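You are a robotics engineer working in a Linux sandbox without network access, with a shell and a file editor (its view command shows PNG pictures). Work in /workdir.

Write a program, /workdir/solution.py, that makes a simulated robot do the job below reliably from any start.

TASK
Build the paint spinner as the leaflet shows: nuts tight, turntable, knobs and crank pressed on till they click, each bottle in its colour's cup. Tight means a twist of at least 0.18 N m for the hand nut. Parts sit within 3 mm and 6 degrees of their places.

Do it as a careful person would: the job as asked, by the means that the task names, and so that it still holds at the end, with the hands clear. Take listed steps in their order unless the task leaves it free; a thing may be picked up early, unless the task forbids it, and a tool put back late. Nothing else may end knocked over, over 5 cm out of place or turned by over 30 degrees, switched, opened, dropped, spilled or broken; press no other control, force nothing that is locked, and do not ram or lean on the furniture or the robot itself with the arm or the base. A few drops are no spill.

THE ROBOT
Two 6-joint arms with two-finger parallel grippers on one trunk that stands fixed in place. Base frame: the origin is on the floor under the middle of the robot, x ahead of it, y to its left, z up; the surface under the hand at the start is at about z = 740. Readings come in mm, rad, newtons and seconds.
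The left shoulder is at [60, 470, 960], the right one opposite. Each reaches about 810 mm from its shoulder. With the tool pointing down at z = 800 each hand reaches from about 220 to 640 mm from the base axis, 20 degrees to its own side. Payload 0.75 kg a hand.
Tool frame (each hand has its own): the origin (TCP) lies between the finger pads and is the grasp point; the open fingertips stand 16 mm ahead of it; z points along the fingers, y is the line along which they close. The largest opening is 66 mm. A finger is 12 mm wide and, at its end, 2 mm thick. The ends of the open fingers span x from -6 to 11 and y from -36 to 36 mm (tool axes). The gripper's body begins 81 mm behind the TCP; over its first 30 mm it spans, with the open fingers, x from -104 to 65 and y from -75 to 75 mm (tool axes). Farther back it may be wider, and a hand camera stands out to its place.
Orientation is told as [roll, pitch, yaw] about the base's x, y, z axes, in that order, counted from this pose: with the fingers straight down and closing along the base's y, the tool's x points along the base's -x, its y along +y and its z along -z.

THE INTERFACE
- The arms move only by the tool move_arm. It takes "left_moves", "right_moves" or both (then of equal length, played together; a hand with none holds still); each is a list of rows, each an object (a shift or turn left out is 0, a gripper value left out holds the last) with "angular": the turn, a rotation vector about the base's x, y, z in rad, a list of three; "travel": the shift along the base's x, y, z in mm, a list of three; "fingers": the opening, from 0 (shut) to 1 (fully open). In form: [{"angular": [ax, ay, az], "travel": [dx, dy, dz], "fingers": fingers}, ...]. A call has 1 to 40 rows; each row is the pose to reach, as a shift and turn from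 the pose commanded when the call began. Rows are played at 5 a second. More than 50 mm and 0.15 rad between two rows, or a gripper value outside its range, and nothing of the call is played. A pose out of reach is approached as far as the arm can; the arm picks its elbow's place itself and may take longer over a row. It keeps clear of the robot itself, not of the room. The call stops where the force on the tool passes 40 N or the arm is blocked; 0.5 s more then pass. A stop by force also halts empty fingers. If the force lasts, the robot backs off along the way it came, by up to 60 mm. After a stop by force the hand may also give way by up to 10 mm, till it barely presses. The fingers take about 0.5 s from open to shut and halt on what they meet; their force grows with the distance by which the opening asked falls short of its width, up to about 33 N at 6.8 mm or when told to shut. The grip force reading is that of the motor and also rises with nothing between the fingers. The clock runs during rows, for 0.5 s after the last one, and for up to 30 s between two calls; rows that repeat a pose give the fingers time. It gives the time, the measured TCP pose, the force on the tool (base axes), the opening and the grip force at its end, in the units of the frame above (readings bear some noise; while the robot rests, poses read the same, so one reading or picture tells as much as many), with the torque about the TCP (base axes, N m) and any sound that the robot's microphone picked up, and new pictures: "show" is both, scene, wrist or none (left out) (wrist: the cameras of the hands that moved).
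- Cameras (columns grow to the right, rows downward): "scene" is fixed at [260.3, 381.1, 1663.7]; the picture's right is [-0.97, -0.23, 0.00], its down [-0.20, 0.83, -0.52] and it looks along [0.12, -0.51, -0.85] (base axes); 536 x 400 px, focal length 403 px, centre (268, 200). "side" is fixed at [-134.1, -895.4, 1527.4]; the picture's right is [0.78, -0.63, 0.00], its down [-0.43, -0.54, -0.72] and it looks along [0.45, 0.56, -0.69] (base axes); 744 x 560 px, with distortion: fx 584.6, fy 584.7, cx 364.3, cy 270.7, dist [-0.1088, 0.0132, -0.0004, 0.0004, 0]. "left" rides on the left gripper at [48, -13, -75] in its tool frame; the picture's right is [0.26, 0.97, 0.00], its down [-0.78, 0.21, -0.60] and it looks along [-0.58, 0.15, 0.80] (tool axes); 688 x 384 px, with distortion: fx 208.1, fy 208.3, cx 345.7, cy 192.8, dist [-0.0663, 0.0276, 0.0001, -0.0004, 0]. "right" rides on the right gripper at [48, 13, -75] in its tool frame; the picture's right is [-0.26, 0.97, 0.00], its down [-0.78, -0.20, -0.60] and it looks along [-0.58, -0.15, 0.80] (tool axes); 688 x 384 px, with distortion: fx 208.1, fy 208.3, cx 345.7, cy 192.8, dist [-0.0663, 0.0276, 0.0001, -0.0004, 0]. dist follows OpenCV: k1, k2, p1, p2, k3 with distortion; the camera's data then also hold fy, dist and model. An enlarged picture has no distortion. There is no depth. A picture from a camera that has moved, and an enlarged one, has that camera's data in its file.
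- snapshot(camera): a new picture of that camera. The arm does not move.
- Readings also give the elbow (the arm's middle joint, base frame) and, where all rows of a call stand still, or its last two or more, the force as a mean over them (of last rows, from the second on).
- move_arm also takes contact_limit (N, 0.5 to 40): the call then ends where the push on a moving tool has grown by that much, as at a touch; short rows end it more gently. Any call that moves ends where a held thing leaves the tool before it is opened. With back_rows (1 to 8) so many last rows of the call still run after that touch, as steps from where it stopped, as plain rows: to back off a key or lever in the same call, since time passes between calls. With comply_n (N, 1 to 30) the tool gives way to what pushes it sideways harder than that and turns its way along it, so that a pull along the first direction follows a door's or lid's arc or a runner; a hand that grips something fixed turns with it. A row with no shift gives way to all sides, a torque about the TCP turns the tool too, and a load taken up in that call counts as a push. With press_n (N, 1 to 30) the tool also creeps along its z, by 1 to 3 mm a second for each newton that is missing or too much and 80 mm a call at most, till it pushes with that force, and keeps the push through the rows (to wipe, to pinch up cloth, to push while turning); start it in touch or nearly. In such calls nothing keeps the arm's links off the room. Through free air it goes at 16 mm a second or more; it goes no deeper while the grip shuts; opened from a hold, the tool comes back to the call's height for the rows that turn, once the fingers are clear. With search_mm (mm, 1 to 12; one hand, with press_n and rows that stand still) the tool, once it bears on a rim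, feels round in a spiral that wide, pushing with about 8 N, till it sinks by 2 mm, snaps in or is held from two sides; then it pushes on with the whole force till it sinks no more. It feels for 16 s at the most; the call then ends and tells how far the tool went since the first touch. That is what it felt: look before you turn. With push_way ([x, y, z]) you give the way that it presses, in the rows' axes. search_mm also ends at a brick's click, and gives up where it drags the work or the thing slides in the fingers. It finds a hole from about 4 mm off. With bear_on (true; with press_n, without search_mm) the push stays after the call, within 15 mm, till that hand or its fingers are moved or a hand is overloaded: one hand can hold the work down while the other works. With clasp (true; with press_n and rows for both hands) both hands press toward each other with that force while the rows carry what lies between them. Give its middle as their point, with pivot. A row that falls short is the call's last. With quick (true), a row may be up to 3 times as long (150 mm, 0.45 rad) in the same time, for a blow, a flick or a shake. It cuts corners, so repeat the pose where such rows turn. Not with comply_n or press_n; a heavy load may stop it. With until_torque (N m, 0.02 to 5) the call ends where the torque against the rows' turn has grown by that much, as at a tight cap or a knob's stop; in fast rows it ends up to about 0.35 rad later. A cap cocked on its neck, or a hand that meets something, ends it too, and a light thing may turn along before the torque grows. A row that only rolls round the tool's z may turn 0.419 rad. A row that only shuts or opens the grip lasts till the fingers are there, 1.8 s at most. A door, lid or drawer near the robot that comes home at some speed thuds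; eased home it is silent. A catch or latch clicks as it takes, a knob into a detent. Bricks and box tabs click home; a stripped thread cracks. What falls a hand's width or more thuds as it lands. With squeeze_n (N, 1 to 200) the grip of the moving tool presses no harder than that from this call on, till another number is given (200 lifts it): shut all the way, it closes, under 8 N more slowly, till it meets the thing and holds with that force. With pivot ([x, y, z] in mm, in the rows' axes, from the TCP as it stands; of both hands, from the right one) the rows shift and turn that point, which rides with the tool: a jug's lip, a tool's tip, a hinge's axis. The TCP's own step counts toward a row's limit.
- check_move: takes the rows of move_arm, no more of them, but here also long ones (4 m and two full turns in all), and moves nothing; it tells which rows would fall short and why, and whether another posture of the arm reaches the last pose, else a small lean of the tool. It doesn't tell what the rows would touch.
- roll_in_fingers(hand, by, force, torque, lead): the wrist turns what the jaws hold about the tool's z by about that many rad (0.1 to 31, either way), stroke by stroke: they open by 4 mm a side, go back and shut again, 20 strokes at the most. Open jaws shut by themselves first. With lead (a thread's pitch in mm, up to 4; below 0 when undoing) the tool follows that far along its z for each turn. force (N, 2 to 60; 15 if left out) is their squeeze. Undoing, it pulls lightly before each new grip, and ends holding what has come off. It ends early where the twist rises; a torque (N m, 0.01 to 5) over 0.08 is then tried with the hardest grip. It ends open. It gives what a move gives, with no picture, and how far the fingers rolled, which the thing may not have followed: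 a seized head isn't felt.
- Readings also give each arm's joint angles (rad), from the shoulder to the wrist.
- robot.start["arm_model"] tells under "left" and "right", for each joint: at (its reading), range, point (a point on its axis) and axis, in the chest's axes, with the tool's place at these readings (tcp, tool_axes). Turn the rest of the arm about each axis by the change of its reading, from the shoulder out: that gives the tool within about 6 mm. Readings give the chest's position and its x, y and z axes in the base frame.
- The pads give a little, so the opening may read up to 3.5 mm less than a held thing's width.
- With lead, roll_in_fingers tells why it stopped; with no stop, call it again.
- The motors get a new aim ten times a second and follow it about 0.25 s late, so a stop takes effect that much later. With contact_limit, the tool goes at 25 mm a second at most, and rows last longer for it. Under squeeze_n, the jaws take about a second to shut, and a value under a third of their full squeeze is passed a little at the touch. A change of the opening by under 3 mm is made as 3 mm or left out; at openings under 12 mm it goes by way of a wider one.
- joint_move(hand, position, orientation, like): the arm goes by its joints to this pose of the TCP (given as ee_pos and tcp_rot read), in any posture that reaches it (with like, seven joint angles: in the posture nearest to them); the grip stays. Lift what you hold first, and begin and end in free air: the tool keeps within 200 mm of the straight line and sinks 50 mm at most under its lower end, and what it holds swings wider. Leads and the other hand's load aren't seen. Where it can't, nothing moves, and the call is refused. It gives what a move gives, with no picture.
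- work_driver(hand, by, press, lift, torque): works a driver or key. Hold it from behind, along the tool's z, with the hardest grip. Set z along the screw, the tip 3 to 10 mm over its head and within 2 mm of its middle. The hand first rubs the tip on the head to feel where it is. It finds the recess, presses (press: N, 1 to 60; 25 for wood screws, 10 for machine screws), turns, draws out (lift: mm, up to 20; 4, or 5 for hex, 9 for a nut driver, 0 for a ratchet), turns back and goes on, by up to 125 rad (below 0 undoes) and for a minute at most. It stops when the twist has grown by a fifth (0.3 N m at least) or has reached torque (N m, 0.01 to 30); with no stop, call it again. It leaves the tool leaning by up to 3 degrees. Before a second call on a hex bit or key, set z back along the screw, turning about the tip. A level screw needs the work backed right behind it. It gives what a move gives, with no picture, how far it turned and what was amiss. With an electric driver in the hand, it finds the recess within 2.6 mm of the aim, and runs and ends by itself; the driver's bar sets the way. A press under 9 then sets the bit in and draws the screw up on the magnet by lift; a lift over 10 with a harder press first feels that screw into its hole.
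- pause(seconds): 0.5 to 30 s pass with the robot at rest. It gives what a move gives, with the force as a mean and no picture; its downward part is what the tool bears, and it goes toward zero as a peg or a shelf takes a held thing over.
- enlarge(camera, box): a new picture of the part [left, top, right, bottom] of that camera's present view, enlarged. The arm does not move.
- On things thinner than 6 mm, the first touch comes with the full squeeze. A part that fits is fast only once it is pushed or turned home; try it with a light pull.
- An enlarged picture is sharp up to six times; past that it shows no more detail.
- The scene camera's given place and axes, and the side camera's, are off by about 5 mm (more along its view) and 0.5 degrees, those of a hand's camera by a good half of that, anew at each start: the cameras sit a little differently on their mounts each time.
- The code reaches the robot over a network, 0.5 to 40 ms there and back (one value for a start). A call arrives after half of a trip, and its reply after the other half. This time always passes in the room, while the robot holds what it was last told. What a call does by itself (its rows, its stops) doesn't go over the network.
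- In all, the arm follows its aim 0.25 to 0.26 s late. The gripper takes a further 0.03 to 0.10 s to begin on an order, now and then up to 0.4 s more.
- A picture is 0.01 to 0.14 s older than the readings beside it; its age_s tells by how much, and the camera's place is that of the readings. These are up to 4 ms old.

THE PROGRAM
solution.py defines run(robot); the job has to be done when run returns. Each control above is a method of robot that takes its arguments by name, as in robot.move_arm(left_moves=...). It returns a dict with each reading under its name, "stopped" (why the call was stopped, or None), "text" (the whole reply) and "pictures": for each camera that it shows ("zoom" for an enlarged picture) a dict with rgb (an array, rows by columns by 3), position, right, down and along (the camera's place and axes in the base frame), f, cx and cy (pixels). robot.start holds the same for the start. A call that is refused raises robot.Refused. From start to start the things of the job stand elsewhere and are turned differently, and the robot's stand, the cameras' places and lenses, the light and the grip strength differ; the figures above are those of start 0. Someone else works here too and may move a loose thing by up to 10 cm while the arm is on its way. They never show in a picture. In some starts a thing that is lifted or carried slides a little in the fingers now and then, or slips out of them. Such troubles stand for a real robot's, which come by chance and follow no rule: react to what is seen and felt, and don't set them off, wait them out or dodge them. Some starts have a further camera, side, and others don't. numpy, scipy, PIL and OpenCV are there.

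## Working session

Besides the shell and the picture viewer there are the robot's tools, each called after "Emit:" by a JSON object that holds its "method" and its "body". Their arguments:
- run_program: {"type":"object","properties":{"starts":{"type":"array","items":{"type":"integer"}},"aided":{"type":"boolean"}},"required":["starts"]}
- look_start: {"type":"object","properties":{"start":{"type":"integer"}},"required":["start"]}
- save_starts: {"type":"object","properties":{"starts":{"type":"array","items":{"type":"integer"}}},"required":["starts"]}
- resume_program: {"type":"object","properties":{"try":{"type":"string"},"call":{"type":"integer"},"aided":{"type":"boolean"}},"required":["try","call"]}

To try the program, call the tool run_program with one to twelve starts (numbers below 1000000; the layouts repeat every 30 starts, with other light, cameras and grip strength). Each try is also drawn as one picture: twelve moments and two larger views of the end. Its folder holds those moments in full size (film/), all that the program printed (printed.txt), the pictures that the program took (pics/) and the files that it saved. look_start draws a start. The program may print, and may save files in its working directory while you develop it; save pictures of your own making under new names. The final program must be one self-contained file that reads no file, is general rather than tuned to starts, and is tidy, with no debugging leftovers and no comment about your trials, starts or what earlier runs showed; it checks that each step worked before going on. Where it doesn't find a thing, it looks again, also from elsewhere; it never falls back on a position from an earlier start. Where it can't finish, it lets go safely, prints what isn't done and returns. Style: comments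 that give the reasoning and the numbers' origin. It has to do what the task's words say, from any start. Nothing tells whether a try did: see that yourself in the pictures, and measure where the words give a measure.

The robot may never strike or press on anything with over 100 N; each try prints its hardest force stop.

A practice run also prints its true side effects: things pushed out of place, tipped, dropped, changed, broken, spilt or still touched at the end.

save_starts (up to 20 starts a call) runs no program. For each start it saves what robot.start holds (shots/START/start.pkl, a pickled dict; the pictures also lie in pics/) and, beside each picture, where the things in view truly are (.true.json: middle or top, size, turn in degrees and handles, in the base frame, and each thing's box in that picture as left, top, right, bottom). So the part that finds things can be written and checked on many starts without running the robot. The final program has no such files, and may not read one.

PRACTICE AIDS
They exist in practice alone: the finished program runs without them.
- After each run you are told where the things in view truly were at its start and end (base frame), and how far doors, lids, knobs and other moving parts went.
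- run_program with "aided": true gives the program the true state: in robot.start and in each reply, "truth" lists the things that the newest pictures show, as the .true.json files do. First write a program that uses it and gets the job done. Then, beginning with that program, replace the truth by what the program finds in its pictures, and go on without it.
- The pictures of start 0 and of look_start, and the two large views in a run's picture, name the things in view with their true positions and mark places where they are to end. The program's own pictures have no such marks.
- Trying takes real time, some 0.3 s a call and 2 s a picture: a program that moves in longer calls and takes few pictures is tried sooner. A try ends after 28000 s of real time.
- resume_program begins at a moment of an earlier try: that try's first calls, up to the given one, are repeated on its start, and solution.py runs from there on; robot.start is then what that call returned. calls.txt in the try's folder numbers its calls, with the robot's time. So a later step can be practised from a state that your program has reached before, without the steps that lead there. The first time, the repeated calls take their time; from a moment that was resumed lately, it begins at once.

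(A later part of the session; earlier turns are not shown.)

```bash
cd /workdir; cut -c1-230 runs/021_start203/log.txt | sed -E 's/ +/ /g' | head -110
```

```text
369 617s r travel<park r16 [-52.7 -49.1 264.6] p[ 503.2 -144.6 1075.5] F[ 0. -1. -3.] M[ 0.08 -0.07 0.02] w55.0 g0 
370 621s r swing_to<travel r18 [-231.7 -430.3 6.8] p[ 262.8 -581.6 1108.8] F[ 3. -1. 3.] M[ 0.05 0.11 -0.03] w55.0 g0 
371 625s r swing_to<travel r17 [233.8 421.9 -4.7] p[ 501.8 -159.4 1098.3] F[-1. -0. 1.] M[ 0.02 0.08 -0.01] w65.9 g0 
372 628s r travel<look_from_above r7 [ 16.3 11.1 -126. ] p[ 517.5 -147.9 976.1] F[ 1. -0. 2.] M[-0.08 0.05 -0.01] w65.9 g0 
# 373 628s see base height_seen 0.78 d [-0.35 0.2 -0.23] [ 1.07 0.22 -0.46]
# 374 628s seen on seat 0.79 [-1.77 -3.17 13.91] [-0.57 -2.72 -0.28] [0.54 0.54 0.54 0.55 0.57 0.56 0.64 0.71 0.64 0.73 0.77 0.65 0.74 0.79 0.66 0.75 0.79 0.54 0.43 0.5 0.4 0.36 0.36 0.37]
# 374 628s mishap isn't on its seat
375 631s r travel<look_from_above r6 [ -3.8 -2.4 103.6] p[ 513.4 -149.4 1074.8] F[-7. -5. -3.] M[ 0.03 -0.1 0. ] w65.9 g0 
376 633s r swing_to<travel r8 [-46. -41.1 16.4] p[ 472.8 -187.1 1079. ] F[6. 5. 3.] M[-0.07 0.07 0.01] w65.9 g0 
# 377 633s see base find_base_again 0.87 d [0.2 0.03 0.06] [ 0.85 -0.24 0.05]
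378 636s r swing_to<travel r8 [ 46.3 41.1 -17.6] p[ 514.4 -150.1 1074.8] F[-6. -5. -4.] M[ 0.1 -0.07 0.01] w65.9 g0 
379 637s r travel<look_from_above r6 [ 7.6 5.2 -109.1] p[ 520.3 -145.2 971.4] F[1. 0. 2.] M[-0.06 0.1 -0.01] w65.9 g0 
# 380 637s see bridge inspect 0.92 d [10.59 -8.73 -0.59] [ 5.4 -0.53 2.47] at [ 558.95 -103.01 784.65] tilt 13.32
# 380 637s plan bridge 0.57 right 13.32 20.00 [-2.53 0. 12.77] None
381 641s r swing_to<travel r14 [32.8 33.6 2.7] p[ 553.4 -110.2 969.3] F[-2. -1. 0.] M[-0.02 0.1 0.02] w55.0 g0 
382 643s r travel<grasp r7 [ -1. -3.2 -144.7] p[ 553.2 -110.5 831.3] F[2. 0. 2.] M[-0.02 0.09 -0.02] w55.0 g0 
# 383 643s see bridge grasp 0.74 d [-3.08 0.74 -0.49] [ 2.06 -3.02 4.13] at [ 561.02 -106.04 788.78] tilt 10.59
384 645s r approach<grasp r7 [ 4.1 1.3 -4.7] p[ 554.9 -112. 820.5] F[-5. -5. 1.] M[ 0.12 -0.03 0.02] w55.0 g0 
385 646s r approach<grasp r1 [ 1.2 -2.5 32.2] p[ 555.3 -112.5 831.3] F[ 5. 5. -2.] M[ 0.06 -0.05 -0.01] w55.0 g0 
386 648s r approach<grasp r5 [ -0.9 3.6 -28.7] p[ 555. -110.6 822.7] F[-5. -5. 1.] M[ 0.09 -0.05 -0.01] w55.0 g0 
387 650s r grasp<take r7 [ 2.2 4. -21.5] p[ 556.6 -107.5 803. ] F[-4. -4. 1.] M[-0.05 0.09 -0.02] w55.0 g0 
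388 651s r fingers<grasp r1 [0. 0. 0.] p[ 557.1 -106.9 803. ] F[-5. -5. 1.] M[ 0.1 -0.01 0.12] w44.9 g33 
389 653s r take<fetch r5 [ 3.7 3. 33.4] p[ 556.8 -107.6 806.2] F[ 0. 0. -3.] M[ 0.02 -0.12 0.02] w44.9 g33 
390 654s r take<fetch r3 [-1. -0.5 22. ] p[ 556.3 -107. 828.4] F[-0. 1. -3.] M[ 0.07 -0.09 0.01] w44.9 g33 
# 391 654s see bridge check_load 0.71 d [-8.26 4.38 0.39] [-2.6 0.73 3.87] at [ 557.72 -105.49 818.08] tilt 3.47
392 656s r travel<bring_over r2 [-1.2 -0.3 25.3] p[ 556.8 -107.3 853.4] F[-1. -1. -3.] M[ 0.04 -0.08 0.01] w44.9 g33 
393 658s r swing_to<travel r9 [-106.2 -58. -13.6] p[ 454.7 -161.8 856.6] F[ 4. 3. -1.] M[-0.04 0.09 0.01] w44.9 g33 
# 395 658s mishap lost sight of the base
396 660s r back_off<recover r6 [ 2.1 -2.4 26.6] p[ 452.8 -164.6 878. ] F[-0. -0. -4.] M[ 0.07 -0.07 0.04] w44.9 g33 
# 397 660s see bridge check_load 0.81 d [ 2.3 -1.12 -0.03] [-4.84 1.85 0.83] at [ 448.71 -161.17 868.52] tilt 2.10
398 663s r swing_to<travel r8 [111.3 51.7 -14.4] p[ 565.7 -110.7 878.3] F[-4. -3. -0.] M[-0.05 0.01 0.01] w44.9 g32 
399 664s r travel<set_down r3 [ -2.9 -0.2 -59.1] p[ 565.5 -110.3 827.2] F[1. 1. 2.] M[-0.05 0.18 -0.05] w44.9 g33 
400 666s r sink<set_down r5 [ 1. 1.7 -2.5] p[ 564. -111.1 820. ] F[-5. -4. 2.] M[ 0.11 0.01 -0.02] w44.9 g32 
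401 668s r sink<set_down r5 [ 0.9 1.4 -6.5] p[ 566.4 -109.5 820.3] F[-8. -6. 7.] M[-0.12 0.11 -0.08] w44.9 g33 
402 669s r fingers<let_go r1 [0. 0. 0.] p[ 564.4 -109.9 813.5] F[-5. -4. 2.] M[-0.05 0. 0. ] w65.1 g0 
403 670s r let_go<set_down r6 [-1.8 -8.1 44. ] p[ 562.3 -115.5 835.6] F[ 5. 5. -2.] M[ 0.05 -0.09 0.01] w65.1 g0 
404 674s r travel<look_from_above r13 [ -4.1 0.9 222.2] p[ 561.7 -117.7 1077.6] F[-7. -5. -5.] M[ 0.04 -0.09 -0.01] w65.1 g0 
405 677s r swing_to<travel r13 [-95. -72.9 14. ] p[ 472.8 -187.4 1078.9] F[5. 4. 2.] M[ 0.03 -0.09 -0.05] w65.1 g0 
# 406 677s see base find_base_again 0.87 d [-0.1 -0.03 -0.07] [-0.01 0.01 0.26]
407 680s r swing_to<travel r8 [ 51.9 37.4 -19.7] p[ 518.4 -155.1 1072.8] F[-7. -5. -4.] M[ 0.05 -0.07 -0.05] w65.1 g0 
408 681s r travel<look_from_above r4 [ 12.1 5.9 -78.1] p[ 529.3 -146.9 993.9] F[2. 1. 2.] M[-0.07 0.08 0.03] w65.1 g0 
# 409 681s see bridge inspect 0.87 d [-3.53 5.9 -0.18] [-0.3 -0.19 -5.15] at [ 563.22 -105.06 805.56] tilt 4.57
# 409 681s plan bridge 1.14 right 0.10 30.00 [-6.33 0. 11.86] None
410 686s r swing_to<travel r20 [23.7 41.8 -2.1] p[ 553.9 -105. 989. ] F[4. 3. 2.] M[ 0. 0.09 -0.05] w55.0 g0 
411 688s r travel<grasp r7 [ 2.1 1.7 -144.4] p[ 556.6 -101.5 858. ] F[1. 2. 2.] M[-0.08 0.13 -0.05] w55.0 g0 
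# 412 688s see bridge grasp 0.93 d [1.12 1.55 1.02] [-0.51 -3.36 5.23] at [ 562.33 -108.21 810.45] tilt 2.00
413 689s r approach<grasp r1 [ 4. -3.8 22.5] p[ 557.3 -107.6 850.3] F[ 7. 7. -2.] M[-0.08 0.05 -0.03] w55.0 g0 
414 690s r approach<grasp r4 [ -5.3 0.7 -31.8] p[ 555.8 -106.6 845.6] F[-1. -1. 1.] M[-0.07 0.06 -0.02] w55.0 g0 
415 692s r grasp<take r7 [ 0.9 0.1 -23.1] p[ 556.4 -106. 822.8] F[1. 1. 2.] M[-0.03 0.07 -0.03] w55.0 g0 
416 694s r fingers<grasp r1 [0. 0. 0.] p[ 556.3 -105.9 822.4] F[-1. -2. 3.] M[0.07 0.15 0.07] w45.1 g33 
417 695s r take<fetch r5 [ 5.3 4.4 37.8] p[ 556.6 -106.1 827.5] F[ 1. 1. -3.] M[ 0.04 -0.07 0.06] w45.1 g33 
418 696s r take<fetch r3 [-0.8 -0.6 22. ] p[ 555.9 -106.8 848.3] F[-1. 0. -3.] M[ 0.01 -0.08 0.06] w45.1 g33 
# 419 696s see bridge check_load 0.89 d [ 0.43 0.29 -0.01] [-0.83 0.18 0.02] at [ 560.78 -109.02 836.28] tilt 2.53
420 700s r swing_to<travel r10 [-111.9 -54.9 -15.6] p[ 449.1 -156.7 851.7] F[ 5. 3. -3.] M[-0.08 0.07 -0.07] w45.1 g33 
421 701s r travel<bring_over r1 [ -1.3 -4.7 -31.1] p[ 449.8 -156.4 840.2] F[0. 0. 0.] M[-0.08 0.05 -0.03] w45.1 g34 
# 423 701s mishap lost sight of the base
424 703s r back_off<recover r6 [ 4.1 4.9 41.5] p[ 448.9 -158.8 857. ] F[-1. -1. -3.] M[ 0.1 -0.08 0.04] w45.1 g33 
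# 425 703s see bridge check_load 0.86 d [ 0.66 -0.3 0.05] [ 0.07 -0.01 -0.1 ] at [ 454.61 -161.31 845.13] tilt 0.49
426 706s r travel<look_from_above r12 [ -2.5 -0.2 203.3] p[ 450.7 -157.5 1076.4] F[-4. -4. -4.] M[ 0.01 -0.06 0.01] w45.1 g33 
427 712s r swing_to<travel r27 [ 24.3 -29.8 9. ] p[ 473.5 -188.9 1082. ] F[-3. -2. -2.] M[-0.03 -0.01 0.01] w45.1 g33 
429 720s r swing_to<travel r27 [-29.1 25.4 10.8] p[ 449.2 -157.8 1085. ] F[4. 6. 1.] M[-0.03 0.08 -0.05] w45.1 g33 
430 724s r travel<bring_over r13 [ 1.2 -0.4 -264.7] p[ 448.3 -158.7 839.6] F[0. 1. 1.] M[-0.06 0.03 -0.06] w45.1 g33 
# 432 724s mishap lost sight of the base
433 726s r back_off<recover r6 [ 4.9 5.9 41.4] p[ 448.6 -157.6 856.8] F[-0. -0. -3.] M[ 0.12 -0.05 0.09] w45.1 g33 
# 434 726s see bridge check_load 0.87 d [ 0.21 -0.09 0.01] [ 0.02 0. -0.07] at [ 453.97 -160.26 844.48] tilt 0.15
435 729s r swing_to<travel r10 [109.6 50.2 -14.8] p[ 556.3 -105.1 857.3] F[-6. -5. -1.] M[ 0.07 -0.06 0.03] w45.1 g34 
436 730s r travel<set_down r1 [ -2.1 -0.8 -13.6] p[ 556.9 -105. 847.9] F[-0. 2. 1.] M[-0.11 0.04 0. ] w45.1 g33 
437 731s r sink<set_down r5 [ 0.4 -1. -6.8] p[ 556.8 -104.2 841.8] F[1. 2. 1.] M[-0.07 0.11 -0.01] w45.1 g33 
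438 733s r sink<set_down r5 [-0.1 -1.1 -7.1] p[ 556.5 -105.6 834. ] F[1. 1. 1.] M[-0.02 0.09 -0.03] w45.1 g34 
439 734s r sink<set_down r5 [ 0.2 0.1 -7.3] p[ 556.6 -105.9 826.8] F[0. 0. 1.] M[-0.05 0.11 -0.04] w45.1 g33 
440 736s r sink<set_down r5 [ 0.5 0.5 -6.8] p[ 557.6 -105.6 823. ] F[1. 1. 2.] M[-0.03 0.16 0. ] w45.1 g34 
441 737s r sink<set_down r4 [-1. -0.4 -7.1] p[ 558.7 -105. 822.2] F[-2. 0. 10.] M[ 0.02 -0.04 -0.01] w45.1 g33 
442 738s r fingers<let_go r1 [0. 0. 0.] p[ 556.8 -106.3 814.8] F[1. 2. 6.] M[-0.12 0.07 -0.01] w65.1 g0 
443 740s r let_go<set_down r6 [ 5. 3.4 53.5] p[ 556.5 -108.2 835.7] F[-1. -1. -2.] M[ 0.05 -0.08 0.04] w65.1 g0 
444 744s r travel<look_from_above r13 [-31.9 -31. 222.3] p[ 531.9 -130.9 1064.9] F[7. 6. 3.] M[-0.05 0.08 -0.02] w65.1 g0 
445 748s r swing_to<travel r21 [-62. -54.3 7.4] p[ 473.2 -188. 1076.6] F[6. 5. 3.] M[0. 0.07 0. ] w65.1 g0 
# 446 748s see base find_base_again 0.89 d [ 0.01 -0. 0.02] [ 0.09 -0.23 0. ]
447 752s r swing_to<travel r8 [ 53.2 35.1 -22.2] p[ 521.4 -156.3 1066.6] F[-7. -5. -4.] M[ 0.04 -0.08 -0.02] w65.1 g0 
448 753s r travel<look_from_above r4 [ 10.2 6.9 -76.6] p[ 531.8 -150. 995.3] F[2. 1. 2.] M[-0.06 0.08 -0.02] w65.1 g0 
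# 449 753s see bridge inspect 0.91 d [ 0.48 0.04 -0.2 ] [-0.47 1.65 -1.43] at [ 563.63 -105.72 808.77] tilt 2.03
# 449 753s plan bridge 2.71 right 0.19 20.00 [-22.53 -0. 12.77] None
450 757s r swing_to<travel r13 [-0.2 42. -5.7] p[ 530.3 -108.3 988. ] F[-7. -7. -2.] M[ 0.08 -0.02 0.06] w55.0 g0 
451 759s r travel<grasp r7 [ 11. 10.2 -137.8] p[542.3 -96.6 854.8] F[0. 0. 2.] M[-0.07 0.11 -0.01] w55.0 g0 
# 452 759s see bridge grasp 0.85 d [0.28 1.71 0.94] [-0.95 -1.6 3.31] at [ 563.04 -106.57 810.29] tilt 1.89
453 760s r approach<grasp r5 [ 3.2 -2. -4.3] p[543.2 -99.7 844.6] F[-5. -4. 0.] M[ 0.05 -0.12 0. ] w55.0 g0 
454 761s r approach<grasp r1 [ 0.9 5.8 37.3] p[544. -98.9 853.6] F[-1. -1. -3.] M[ 0.04 -0.06 0.02] w55.0 g0 
455 763s r approach<grasp r5 [ -2.6 -1.1 -12.6] p[542.5 -98.5 848. ] F[ 8. 7. -0.] M[-0.08 0.07 -0.01] w55.0 g0 
456 765s r grasp<take r7 [ -3.5 -3. -50.3] p[540.7 -97.5 823.9] F[1. 1. 1.] M[-0.06 0.07 -0.04] w55.0 g0 
457 766s r fingers<grasp r1 [0. 0. 0.] p[540.7 -97.5 823.7] F[-2. -2. 3.] M[ 0.03 -0.08 0.03] w45.1 g33 
458 768s r take<fetch r5 [ 5. 4.1 38.1] p[540.7 -97.9 831.8] F[-1. -2. -3.] M[ 0.08 -0.09 0.02] w45.1 g33 
459 769s r take<fetch r3 [-0.9 -0.6 22. ] p[540.6 -97.9 850.3] F[ 3. 3. -2.] M[-0.04 -0.04 0. ] w45.1 g33 
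# 460 769s see bridge check_load 0.87 d [ 0.01 -0.01 -0.06] [0.29 1.25 0.29] at [ 563.58 -105.69 837.23] tilt 2.13
461 772s r swing_to<travel r9 [-45.8 -62.6 -11.1] p[ 498.2 -157. 851. ] F[ 5. 4. -2.] M[-0.06 0.07 -0.06] w45.1 g33 
462 772s r travel<bring_over r1 [ -3.9 -1.2 -35.4] p[ 497.7 -156.1 840.5] F[1. 0. 0.] M[-0.03 0.1 0.01] w45.1 g33 
# 464 772s mishap lost sight of the base
465 775s r back_off<recover r6 [ 4.5 4.6 44.5] p[ 496.9 -156.6 856. ] F[ 0. -0. -4.] M[ 0.05 -0.09 0.07] w45.1 g33 
# 466 775s see bridge check_load 0.88 d [ 0.47 -0.11 -0. ] [-0.09 0.03 0.05] at [ 519.65 -164.87 843.85] tilt 0.18
467 778s r travel<look_from_above r12 [ -3.8 -1.6 201.6] p[ 495.3 -155.7 1077.6] F[-6. -5. -5.] M[ 0.05 -0.06 -0.02] w45.1 g33 
468 781s r swing_to<travel r12 [-27.4 -34.8 18.4] p[ 473.2 -186.9 1080.4] F[7. 4. 2.] M[-0.1 0.13 -0.04] w45.1 g34 
470 786s r swing_to<travel r13 [ 2.3 61.5 -15.6] p[ 471.5 -127.8 1082.2] F[-7. -6. -5.] M[ 0.09 -0.05 0.04] w45.1 g33 
471 789s r travel<bring_over r11 [ -0.8 -3.7 -204.2] p[ 469.2 -128.9 884.5] F[1. 2. 0.] M[-0.06 0.08 -0.03] w45.1 g33 
# 473 789s mishap lost sight of the base
# 474 789s see bridge check_load 0.88 d [ 0.27 -0.02 -0.01] [ 0.26 -0.14 -0.08] at [ 492.52 -136.96 871.31] tilt 0.18
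475 792s r swing_to<travel r9 [74.3 33.1 6.1] p[541.5 -98.1 881.8] F[-8. -7. -1.] M[ 0.06 -0.09 0.02] w45.1 g33 
476 793s r travel<set_down r2 [ -0.9 -1.4 -39.6] p[541.4 -97.9 848.2] F[1. 1. 1.] M[-0.05 0.06 -0.01] w45.1 g33 
477 795s r sink<set_down r5 [-2.2 0.6 -7.2] p[540. -99.9 836.5] F[-2. -2. 0.] M[ 0.09 -0.02 0.04] w45.1 g33 
478 796s r sink<set_down r5 [ 0. 1.5 -7. ] p[539.6 -98.6 827.9] F[3. 2. 0.] M[-0.07 0.08 -0.01] w45.1 g32 
479 798s r sink<set_down r5 [ 0.5 0.1 -7.1] p[541. -97.6 823.8] F[2. 2. 2.] M[-0.03 0.29 0.01] w45.1 g33 
480 799s r sink<set_down r4 [-1. -0.7 -6.5] p[541.5 -97.5 823.7] F[ 4. 4. 11.] M[-0.12 0.25 -0.06] w45.1 g33 
481 800s r fingers<let_go r1 [0. 0. 0.] p[539.7 -98.3 818.7] F[3. 3. 3.] M[-0.05 0.03 0. ] w65.1 g0 
```

```bash
cd /workdir && wc -l src/*.py && cat src/l_job.py
```

```text
   110 src/a_geom.py
   182 src/b_shape.py
   262 src/c_arm.py
   149 src/c_parts.py
   267 src/d_see.py
    85 src/e_cal.py
    50 src/f_start.py
   129 src/g_find.py
   142 src/h_room.py
   217 src/i_plan.py
   209 src/j_bench.py
   227 src/k_hands.py
   493 src/l_job.py
  2522 total


# ---------------------------------------------------------------------------------------------
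# The job.
# ---------------------------------------------------------------------------------------------

CLICKS = ("turntable", "knob", "crank", "grip")
PECKED = ("grip", "bottle")         # a search that rubs would turn the crank, or tip a lightly held bottle
SEATED = 3.5                        # heights are known to about 2 mm, and no part can stick under 6 mm
SLID_OFF = 9.5                      # a hand that has strayed farther has left even the widest pin
ON_TEETH = 13.0                     # a gear that stands on another's teeth is 6 to 10 mm above its seat
NUT_RUN, NUT_PITCH = 7.0, 1.0       # a nut drops on to its thread so far above its seat
LAST_STROKE = 0.4                   # rad: so little that the base, should it turn along, stays in place
TIGHT = 0.24                        # N m as read: the 0.18 asked for, and the 0.06 that the joints' friction may take
HARDEST = 0.31                      # at a little more, the fingers slip over the nut's lobes
EASY_REACH = 660.0                  # from a shoulder to a post: farther off, a nut gets under 90 degrees a stroke
BASE_SHIFT = 32.0                   # leaves room, within the 50 mm allowed, for the base to wander during the work


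def longest_run(good):
    """The start and the length of the longest stretch of true values round a ring."""
    edges = np.flatnonzero(np.diff(np.r_[0, good, good, 0]))
    return max(zip(edges[::2], edges[1::2] - edges[::2]), key=lambda run: run[1], default=(0, 0))


class Job(Builder):
    def __init__(self, robot):
        super().__init__(robot)
        self.missed, self.misfits = [], []      # this step's grasps that failed, and its moves that didn't seat the part

    def peck(self, arm, step, goal):
        """Lowers the load at the likeliest places round the goal, one by one, till it enters.
        Returns how far above the goal it is held up."""
        places = np.c_[np.indices((17, 17)).reshape(2, -1).T / 2 - 4, np.zeros(17 ** 2)]
        chance, aim = np.exp(-(places ** 2).sum(1) / (2 * 1.6 ** 2)), goal      # sight is good to about 1.6 mm
        for _ in range(12):
            tried = (arm.tool - goal)[:3, 3] * (1, 1, 0)
            height = self.sink(arm, aim)
            note("pecked", tried, height)
            if height < step.entry - 5:
                return height
            chance *= 0.1 + ramp(np.linalg.norm(places - tried, axis=1), 0.5, 2)
            aim = offset(goal, places[chance.argmax()])
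            arm.move(raised(aim, height + 13), 8)
            arm.approach(raised(aim, height + 3), 10 * UPWARD, tries=2)
        raise Mishap("won't go on")

    def work_in(self, arm, step, goal):
        """Lowers the load toward its seat, and feels for the way on where it catches. A part that
        has entered and then jams is only held crooked: it slides home as soon as it is let go."""
        clicks, pecked = self.clicks(), step.kind.endswith(PECKED)
        height = self.peck(arm, step, goal) if pecked else self.sink(arm, goal)
        note("sunk", height, (arm.tool - goal)[:2, 3])
        seat_level = goal[2, 3] + np.clip(height - step.entry, 0, 4)        # a touch on the rim tells that best
        left = lambda: arm.tool[2, 3] - seat_level
        for _ in range(3):
            if (before := left()) > step.free and not pecked:
                arm.feel_round(3)
                note("searched", left())
                if aside(arm.tool, goal) > SLID_OFF:
                    raise Mishap("has slid off")
            if left() > before - 1.5:
                break
        if height > step.free and left() > step.entry - 20 and self.clicks() == clicks:
            self.check_load(arm)            # the hand also sinks when its load swings between the pads
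            if tilt_of(arm.load.M) > 0.14:
                raise Mishap("has tipped in the fingers")
        if left() > max(step.free, step.entry - 8):
            raise Mishap("won't go on")
        if step.kind in MESHING:
            seat = pose(goal[:3, :3], raised(arm.tool, -left())[:3, 3]) @ arm.load.local
            for turn in np.radians((12, -12, 18, 6, -6)):
                if SEATED < left() < ON_TEETH:
                    turned = seat @ pose(rz(turn)) @ inv(arm.load.local)
                    arm.move(raised(arm.tool, 4), 4)            # else the other gear would turn along
                    arm.move(raised(turned, left()), 8)
                    self.sink(arm, turned)
                    note("turned", left())

    def lower_guard(self, arm, step, goal):
        """The guard tilts in the fingers sooner than hold the hand up, so only sight tells where
        it is: the spindle, and with it the collar, shows through its hole."""
        guard, hover = arm.load, step.entry + 3
        self.sink(arm, raised(goal, hover), 0)
        for attempt in range(4):
            self.check_load(arm)
            view = arm.look(guard.M[:3, 3], 70)
            self.see_rider(view, self.fitted["spindle"])
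            eye, collar = apply(inv(guard.M), [view.eye, apply(self.base.M, (SPINDLE_X, PIN_Y, BRIDGE_TOP + step.entry))])
            seen_at = lambda z: collar + (eye - collar) * (z - collar[2]) / (eye - collar)[2]
            note("collar", collar, seen_at(0), seen_at(step.entry))
            if attempt and np.linalg.norm(seen_at(step.entry)[:2]) < 2.2:
                return
            target = apply(guard.M, seen_at(0) if attempt else collar)      # a guard that isn't down lies on the collar
            if attempt:
                arm.move(raised(goal, hover + 5), 6)
                self.check_load(arm)
            goal = offset(goal, (target - (goal @ guard.local)[:3, 3]) * (1, 1, 0))
            arm.approach(raised(goal, hover), 8 * UPWARD, within=0.6)
            note("sunk", self.sink(arm, goal, 1), (arm.tool - goal)[:2, 3])
        raise Mishap("won't go on")

    def press(self, arm, clicks):
        """Pushes down ever harder till there are more clicks than these, or the robot would soon stop."""
        start = arm.tool
        for force in (12, 17, 21, 24, 27, 29, 31, 31):
            if self.clicks() > clicks:
                break
            if gap(arm.tool, start)[0] > SLID_OFF + 3:      # it also has a little way to go down
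                raise Mishap("has slid off")
            arm.push(force)
        note("pressed", arm.force, arm.clicks)
        arm.bear(4)

    def hover_over(self, part, X, depth, opening):
        """Takes the handier hand to above the place X on a part and measures that part. Returns the
        arm, and the tool's pose in which X lies so far ahead of the TCP."""
        room, tools = self.room(part), np.array([pose(hand_axes(k * SPIN, lean), X) @ shift(-1, 0, -depth)
                                                 for lean in (0, 0.17, 0.35, 0.52) for k in range(len(SPINS))])
        costs = np.array([effort(arm, room, tools, opening) + 15 * (1 + tools[:, 2, 2]) for arm in self.arms])
        k, best = np.unravel_index(costs.argmin(), costs.shape)
        arm, hold = self.use(self.arms[k]), inv(part.M) @ tools[best]
        self.travel(arm, raised(part.M @ hold, 35), WIDE_OPEN)
        self.see_host(arm, part, X)
        arm.fingers(opening, 20)
        return arm, part.M @ hold

    def press_with_tips(self, part, clicks):
        """Presses on the middle of a part's top with shut fingers."""
        X = part.shape.points
        arm, goal = self.hover_over(part, apply(part.M, UPWARD * X[np.hypot(X[:, 0], X[:, 1]) < 3, 2].max()), TIP, 0)
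        arm.approach(raised(goal, 8), 10 * UPWARD)
        self.sink(arm, goal, 6)
        self.press(arm, clicks)
        arm.move(raised(arm.tool, 35), 8)
        arm.fingers(WIDE_OPEN)

    def slide_base(self, place):
        """Draws the bare base to a place, by its middle pin."""
        if np.linalg.norm(place - self.base.middle) < 8:
            return
        arm, goal = self.hover_over(self.base, apply(self.base.M, (DOUBLE_X, PIN_Y, PIN_TOP - 8)), 6, 24)
        arm.approach(raised(goal, 24), 10 * UPWARD, within=1.5, tries=2)
        arm.move(goal, 5)
        arm.fingers(0)
        if abs(arm.width - 5) > 3:
            raise Mishap("wasn't between the fingers")
        arm.move(offset(arm.tool, (place - self.base.middle) * (1, 1, 0)), 4)
        arm.fingers(24)
        arm.move(raised(arm.tool, 35), 8)
        self.find_base_again(arm)

    def draw_base_near(self):
        """Where a post is nearly out of reach, slides the base a little nearer over bare table."""
        posts, points = apply(self.base.M, [(x, PIN_Y, 0) for x in (-POST_X, POST_X)]), self.base.points
        reach = lambda way: max(min(np.linalg.norm((X + way - shoulder)[:2]) for shoulder in SHOULDER.values()) for X in posts)
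        bare = distance_to(self.room(self.base).heights > TABLE) > 8
        ways = [way for way in np.r_[SPINS[:, :3, 0], SPINS[:, :3, 0] / 2] * BASE_SHIFT if bare[cells(points + way)].all()]
        if reach(0) > EASY_REACH and ways:
            place = self.base.middle + min(ways + [0], key=reach)
            note("draw base", reach(0), reach(place - self.base.middle), place - self.base.middle)
            self.persist("base", lambda: self.slide_base(place))

    def seat_of(self, part, step):
        """The pose of a part on its seat, turned as it is now; for a nut, at the top of its thread."""
        turn = heading((inv(self.base.M) @ part.M)[:3, 0]) * (step.kind != "bridge")
        return pose(self.base.M[:3, :3] @ rz(turn),
                    apply(self.fitted[step.host].M, step.seat) + UPWARD * NUT_RUN * (step.kind == "nut"))

    def height_seen(self, arm, part, step):
        """How far above its seat a part is seen that the hand has let go; infinite if it isn't there.
        The bridge may hang on either post, and its ends only show from farther up."""
        shape, long = part.shape, step.kind == "bridge"
        most = max((part.M - self.seat_of(part, step))[2, 3], 0)
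        for from_above in (False, True)[long:]:
            if from_above:
                self.look_from_above(self.use(arm), part.middle, 170 + shape.size / 3)
                self.see_base(arm.look())
                most = step.entry
            seat, others, tried = self.seat_of(part, step), self.in_front(part), []
            view = arm.look(apply(raised(seat, most / 2), shape.middle), 1.1 * shape.size + 25 + most / 2)
            for height, tip in product(np.arange(0, most + 2, 3), (0, -1, 1) if long else [0]):
                guess = raised(seat, height) @ pose(ry(tip * min(height, most - height) / POST_X))
                M = sharpen([view], shape, guess, belief((0.01, 0.01, 0.1), 1), others)
                tried.append((merit_of([view], shape, M, others, 0.2) - 0.05 * (height > 0), M))
            merit, M = max(tried, key=lambda t: t[0])
            miss = difference(M, seat)
            level = np.linalg.norm(miss[:2]) < (0.1 if long else min(0.1, 8 / shape.size))
            note("seen on seat", merit, miss[3:], np.degrees(miss[:3]), np.array([t[0] for t in tried])); overlay(view, [(shape, M)], "seat " + part.kind, others)
            if merit > FAIR_FIT and np.linalg.norm(miss[3:5]) < 3 and level:
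                part.put(M, self.base)
                if miss[5] < SEATED or from_above:
                    return miss[5]
        return np.inf

    def comes_free(self, arm):
        """Lifts the load a little, unless it has left the hand or sticks where it is."""
        if arm.lost_load():
            return False
        before = arm.tool
        arm.move(raised(before, 15), 5)
        if arm.force[2] > -1.5 * TOUCH:
            return True
        arm.move(before, 5)
        return False

    def insert(self, arm, step):
        """Brings the load on to its seat, or well on the way, and lets it go."""
        goal, clicks = self.bring_over(arm, step), self.clicks()
        note("over", (arm.tool - goal)[:3, 3], np.degrees(difference(arm.tool, goal)[:3]))
        try:
            if step.kind == "dish":
                self.sink(arm, goal, 0.5)
                self.check_load(arm)
            elif step.kind == "guard":
                self.lower_guard(arm, step, goal)
            else:
                self.work_in(arm, step, goal)
            if step.kind in CLICKS:
                self.press(arm, clicks)
        except Mishap as mishap:
            note("insert:", mishap)
            if self.clicks() == clicks and self.comes_free(arm):
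                raise
        self.let_go(arm, self.base)

    def bring_home(self, part, step, arm, hold, clicks):
        """Checks that a part which has been let go is on its seat, and helps it on where it isn't."""
        for attempt in range(4):
            height = self.height_seen(arm, part, step)
            if self.clicks() > clicks if step.kind in CLICKS and attempt < 2 else height < SEATED:
                if step.kind in CLICKS and self.clicks() == clicks:
                    print(f"The {step.kind} is pressed on and looks seated, but no click was heard.")
                part.put(self.seat_of(part, step), self.base)
                return
            if height > step.entry or GRIPS[step.kind].radius or attempt == 3:
                break
            if step.kind in CLICKS:
                self.press_with_tips(part, clicks)
            else:
                self.grasp(arm, part, hold)
                self.work_in(arm, step._replace(free=SEATED) if attempt else step, raised(arm.tool, -height))
                self.let_go(arm, self.base)
        part.put(part.M, None)
        raise Mishap("isn't on its seat")

    def clicks(self):
        return sum(arm.clicks for arm in self.arms)

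    def stroke_for(self, nut, seat):
        """The arm, the hold and the range of turns about the post that give a long and easy stroke."""
        G, own = holds("nut")
        G, room, options = raised(G, 2.5) @ shift(x=1), self.room(nut), []
        poses = np.array([seat @ pose(rz(a)) for a in np.radians(range(0, 360, 5))])[None] @ G[:, None]
        for arm in self.arms:
            q = arm.joints_for(poses.reshape(-1, 4, 4)).reshape(len(G), -1, 6)
            steady = (q[..., 1] < 1.15) & (q[..., 4] > 0.4)         # well off the shoulder's end and a straight wrist
            efforts = np.where(steady, effort(arm, room, poses, opening_for("nut"), 40), np.inf)
            for (hold, cost, ring), most in product(zip(G, own, efforts), (2.5, 4.5)):
                first, count = longest_run(ring < most)
                if count > 5:
                    middle, half = np.radians(5 * (first + (count - 1) / 2)), min(np.radians(5 * (count - 1) / 2), 2.3)
                    worth = half / (1 + cost + np.roll(ring, -first)[:count].mean() / 2)
                    options.append((worth, arm, hold, middle + half, middle - half))
        if not options:
            raise Failure("no hand can turn the nut")
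        return max(options, key=lambda option: option[0])[1:]

    def grip_nut(self, arm, goal, squeeze):
        """Shuts the fingers on a nut on its post. They come by the same approach from above each
        time, so that the joints' friction doesn't let the hand wander."""
        for _ in range(3):
            arm.approach(raised(goal, 16), 10 * UPWARD, within=1.5, tries=2)
            arm.move(goal, 5)
            if max(aside(arm.tool, goal), (arm.tool - goal)[2, 3]) < 4:
                break
        arm.ease()
        arm.fingers(0, squeeze)
        if abs(arm.width - GRIPS["nut"].width + 0.5) > 2:
            raise Mishap("wasn't between the fingers")

    def run_down(self, arm, path):
        """A light stroke, till the nut resists. Returns the share of it that was made."""
        if arm.follow(path, learn=False, until_torque=0.12):
            return 1.0
        return np.linalg.norm(np.array(path) - arm.q, axis=1).argmin() / len(path)

    def wrench(self, arm, turned_by, axis):
        """A short, hard stroke in steps that each add no more twist than is missing. Returns the twist reached."""
        angle, twists = 0.0, [0.0] * 5
        while angle < LAST_STROKE and np.mean(twists[-5:]) < HARDEST:
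            more = np.clip(HARDEST + 0.08 - twists[-1], 0.02, 0.3) / STIFFNESS[5]
            arm.send([arm.command + turned_by(angle + more) - turned_by(angle)] * 2)
            angle += more
            twists.append(arm.twist_about(axis))
        note("wrench", angle, np.array(twists))
        return np.convolve(twists, np.ones(5) / 5).max()        # one reading alone is off by up to 0.1 N m

    def tighten(self, nut, step):
        """Screws a nut down in long, light strokes till it is snug, then in short, hard ones."""
        arm, hold, start, end = self.stroke_for(nut, self.base.M @ shift(*step.seat))
        note("strokes", arm.side, np.degrees(tilt_of(hold @ pose(DOWN))), hold[:3, 3], start, end)
        opening, place, turned, snug = opening_for("nut"), np.array(step.seat), 0.0, False
        proof, lift = 0, 1.5 * (hold[2, 2] < -0.99)      # upright fingers come nearest to the bridge
        thread = lambda a: pose(rz(a), (0, 0, a * NUT_PITCH / 2 / np.pi))
        tool = lambda a: raised(self.base.M @ pose(rz(a), place), lift + max(NUT_RUN - thread(turned)[2, 3], 0) / 2) @ hold
        self.travel(self.use(arm), raised(tool(start), 30), opening)
        self.see_host(arm, self.base, nut.middle)
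        self.see([arm.look(nut.middle, 55)], nut, belief((0.004, 0.004, 0.3), (2, 2, 0.5)))
        place[:2] = nut.local[:2, 3]
        for _ in range(int(2 * np.pi * (NUT_RUN + 4) / NUT_PITCH / (start - end)) + 30):
            first = min((start + end + LAST_STROKE) / 2, start) if snug else start
            arm.swing_to(arm.joints_for(raised(tool(first), 26)))
            self.see_base(arm.look())
            try:
                self.grip_nut(arm, tool(first), 33 if snug else 8)
                frame = arm.tool @ inv(hold)
                note("gripped", (arm.tool - tool(first))[:3, 3], arm.width)
                turned_by = lambda a: arm.joints_for(frame @ thread(-a) @ hold)
                if snug:
                    twist = self.wrench(arm, turned_by, frame[:3, 3])
                    snug = twist > 0.1
                else:
                    share = self.run_down(arm, [turned_by(a) for a in np.linspace(0, start - end, int((start - end) / 0.12) + 2)])
                    turned, twist, snug = turned + share * (start - end), 0, share < 1
                    lift = min(lift + (arm.force[2] > TOUCH - 1), 3.5)        # the fingertips scrape on the bridge
                    note("stroke", turned, arm.twist_about(frame[:3, 3]), arm.width, (arm.tool @ inv(hold) - frame)[:3, 3], arm.force)
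            except Mishap as mishap:
                note("mishap", mishap)
                twist, start = 0, start - 0.05 * (start - end > 0.7)        # farther from the end of the arm's range
            if twist:
                arm.send([arm.command - arm.lead_for(twist=-twist)] * 2)
            arm.fingers(opening)
            arm.move(raised(arm.tool, 26), 8)
            proof += int(twist >= TIGHT) + int(twist >= HARDEST)
            if proof >= 3:              # two strokes at least have found it tight
                nut.local = shift(*place)
                self.see_base(arm.look())
                return
        raise Failure("the nut doesn't get tight")

    def route(self, step, part, *without):
        """The first move on a part's way to its seat, were these other parts not there."""
        room, seats = self.room(part, *without), seats_for(step, self.fitted[step.host].M, self.base.M)
        askew = part.shape.size < 45 and 0.1 < tilt_of(part.M) < 1.45       # only the table makes it truly level

        def seat_cost(arm, G):
            worry = sum(2 * ramp(np.linalg.norm(G[:, 2, :3] - move.hold[2, :3], axis=1), 0.8, 0.2)
                        for move in self.misfits if move.arm is arm)
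            return seat_costs(arm, room, step, seats, G).min(1) + worry

        return plan(self.arms, part, room, self.usable, seat_cost, 2 * DETOUR * askew, self.missed)

    def make_way(self, step, part):
        """Puts another loose part aside, the smallest that opens a way for this one."""
        loose = [other for other in self.parts if other.carrier is None and other is not part]
        for other in sorted(loose, key=lambda other: other.shape.size):
            if way := self.route(step, part, other):
                self.locate(other)
                needed = [other.points] + [apply(M, part.shape.points) for M in (part.M, way.stop) if M is not None]
                elsewhere = self.usable & (distance_to(np.any([footprint(X) for X in needed], axis=0)) > 20)
                if move := plan(self.arms, other, self.room(other), elsewhere, lambda arm, G: np.zeros(len(G)), np.inf):
                    note("make way", other.kind, move.arm.side, move.stop[:3, 3])
                    self.take(move.arm, other, move.hold)
                    return self.set_down(move.arm, [move.stop])
        raise Mishap("is out of reach")

    def fetch(self, step, part):
        """Gets a part into a hand in a hold that suits its seat, by way of stops if need be."""
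        self.empty_hands()
        for _ in range(5):
            self.locate(part)
            move = self.route(step, part)
            if not move:
                self.make_way(step, part)
                continue
            note("plan", step.kind, move.cost, move.arm.side, np.degrees(tilt_of(part.M)), np.degrees(tilt_of(move.hold @ pose(DOWN))),
                 move.hold[:3, 3], move.stop if move.stop is None else move.stop[:3, 3])
            self.missed.append(part.M @ move.hold)
            self.take(move.arm, part, move.hold)
            self.missed.pop()
            if move.stop is None:
                return self.misfits.append(move)        # as it will have been, should the part be fetched again
            self.set_down(move.arm, [move.stop])
        raise Mishap("was put down again and again")

    def back_off(self):
        """Notes what has fallen out of a hand, and takes the hands and their loads clear of the work."""
        for arm in self.arms:
            part = arm.load
            if part and arm.lost_load():
                arm.load = None
                part.put(raised(part.M, MAT - part.M[2, 3]), None)
            if arm.tool[2, 3] < PLATE + 130:
                if not arm.load:
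                    arm.fingers(arm.width + 6)
                arm.move(offset(arm.tool, (20 if arm.load else 35) * way_out(arm.tool)), 6)

    def empty_hands(self):
        """Puts any load down on a free spot, or where it came from."""
        for arm in self.arms:
            if arm.load:
                self.set_down(arm, [self.taken_from] + stops_for(arm.load, self.taken_from, self.room(), self.usable))

    def recover(self, regrip):
        """Takes stock after a mishap. A part that is still held stays so, unless regrip."""
        self.back_off()
        arm = next((arm for arm in self.arms if arm.load), self.nearer_arm(self.base.middle))
        if arm.load:
            try:
                self.check_load(arm)
            except Mishap:
                regrip = True
            if regrip:
                self.empty_hands()
        try:
            self.find_base_again(self.use(arm))
        except Mishap:
            if not arm.load:            # a large load can hide the base
                raise

    def persist(self, kind, action):
        """Tries an action on a part till it ends without a mishap; a hold gets two tries at most."""
        regrip = True
        for attempt in range(10):
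            try:
                if attempt:
                    self.recover(regrip)
                return action()
            except Mishap as mishap:
                note("mishap", mishap)
                failure, regrip = Failure(f"the {kind}: {mishap}"), isinstance(mishap, BadHold) or not regrip
        raise failure

    def choose(self, step):
        """The nearest loose part for this step. One that the survey missed is looked for now."""
        seat = apply(self.fitted[step.host].M, step.seat)
        loose = [part for part in self.parts if part.kind == step.kind and part.carrier is None]
        if loose:
            return min(loose, key=lambda part: np.linalg.norm(part.middle - seat))
        part = Part(step.kind, self.base.M @ shift(x=300))
        self.locate(part)
        self.heights[(distance_to(footprint(part.points)) < 25) & (self.heights > PEG_TOP)] = MAT
        self.parts.append(part)
        return part

    def carry_out(self, step):
        part, last = self.choose(step), None
        self.missed, self.misfits = [], []

        def fit_part():
            nonlocal last
            if part.carrier is None:
                self.fetch(step, part)
            if part.carrier is not self.base:
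                last = part.carrier, inv(part.local), self.clicks()
                self.insert(part.carrier, step)
            self.bring_home(part, step, *last)

        self.persist(step.kind, fit_part)
        self.fitted[step.kind] = part
        if step.kind == "nut":
            self.persist(step.kind, lambda: self.tighten(part, step))

    def steps(self):
        """The leaflet's steps. It leaves the bottles' order free: the hand doesn't have to reach over one."""
        reach = lambda step: min(np.linalg.norm(apply(self.base.M, step.seat) - shoulder) for shoulder in SHOULDER.values())
        return STEPS[:-len(CUPS)] + sorted(STEPS[-len(CUPS):], key=reach, reverse=True)

    def withdraw(self):
        """Leaves the hands empty and clear of the work."""
        self.back_off()
        self.empty_hands()
        self.park(*self.arms)


def run(robot):
    job, to_do = Job(robot), list(STEPS)
    try:
        job.survey()
        job.draw_base_near()
        to_do = job.steps()
        while to_do:
            job.carry_out(to_do[0])
            to_do.pop(0)
        print("The paint spinner is built.")
    except (Failure, Mishap, robot.Refused) as trouble:
        print(f"Stopped: {trouble}. Not done: {', '.join(step.kind for step in to_do)}.")
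    for _ in range(3):
        try:
            return job.withdraw()
        except (Mishap, robot.Refused) as trouble:
            print(f"The hands aren't clear yet: {trouble}.")
```

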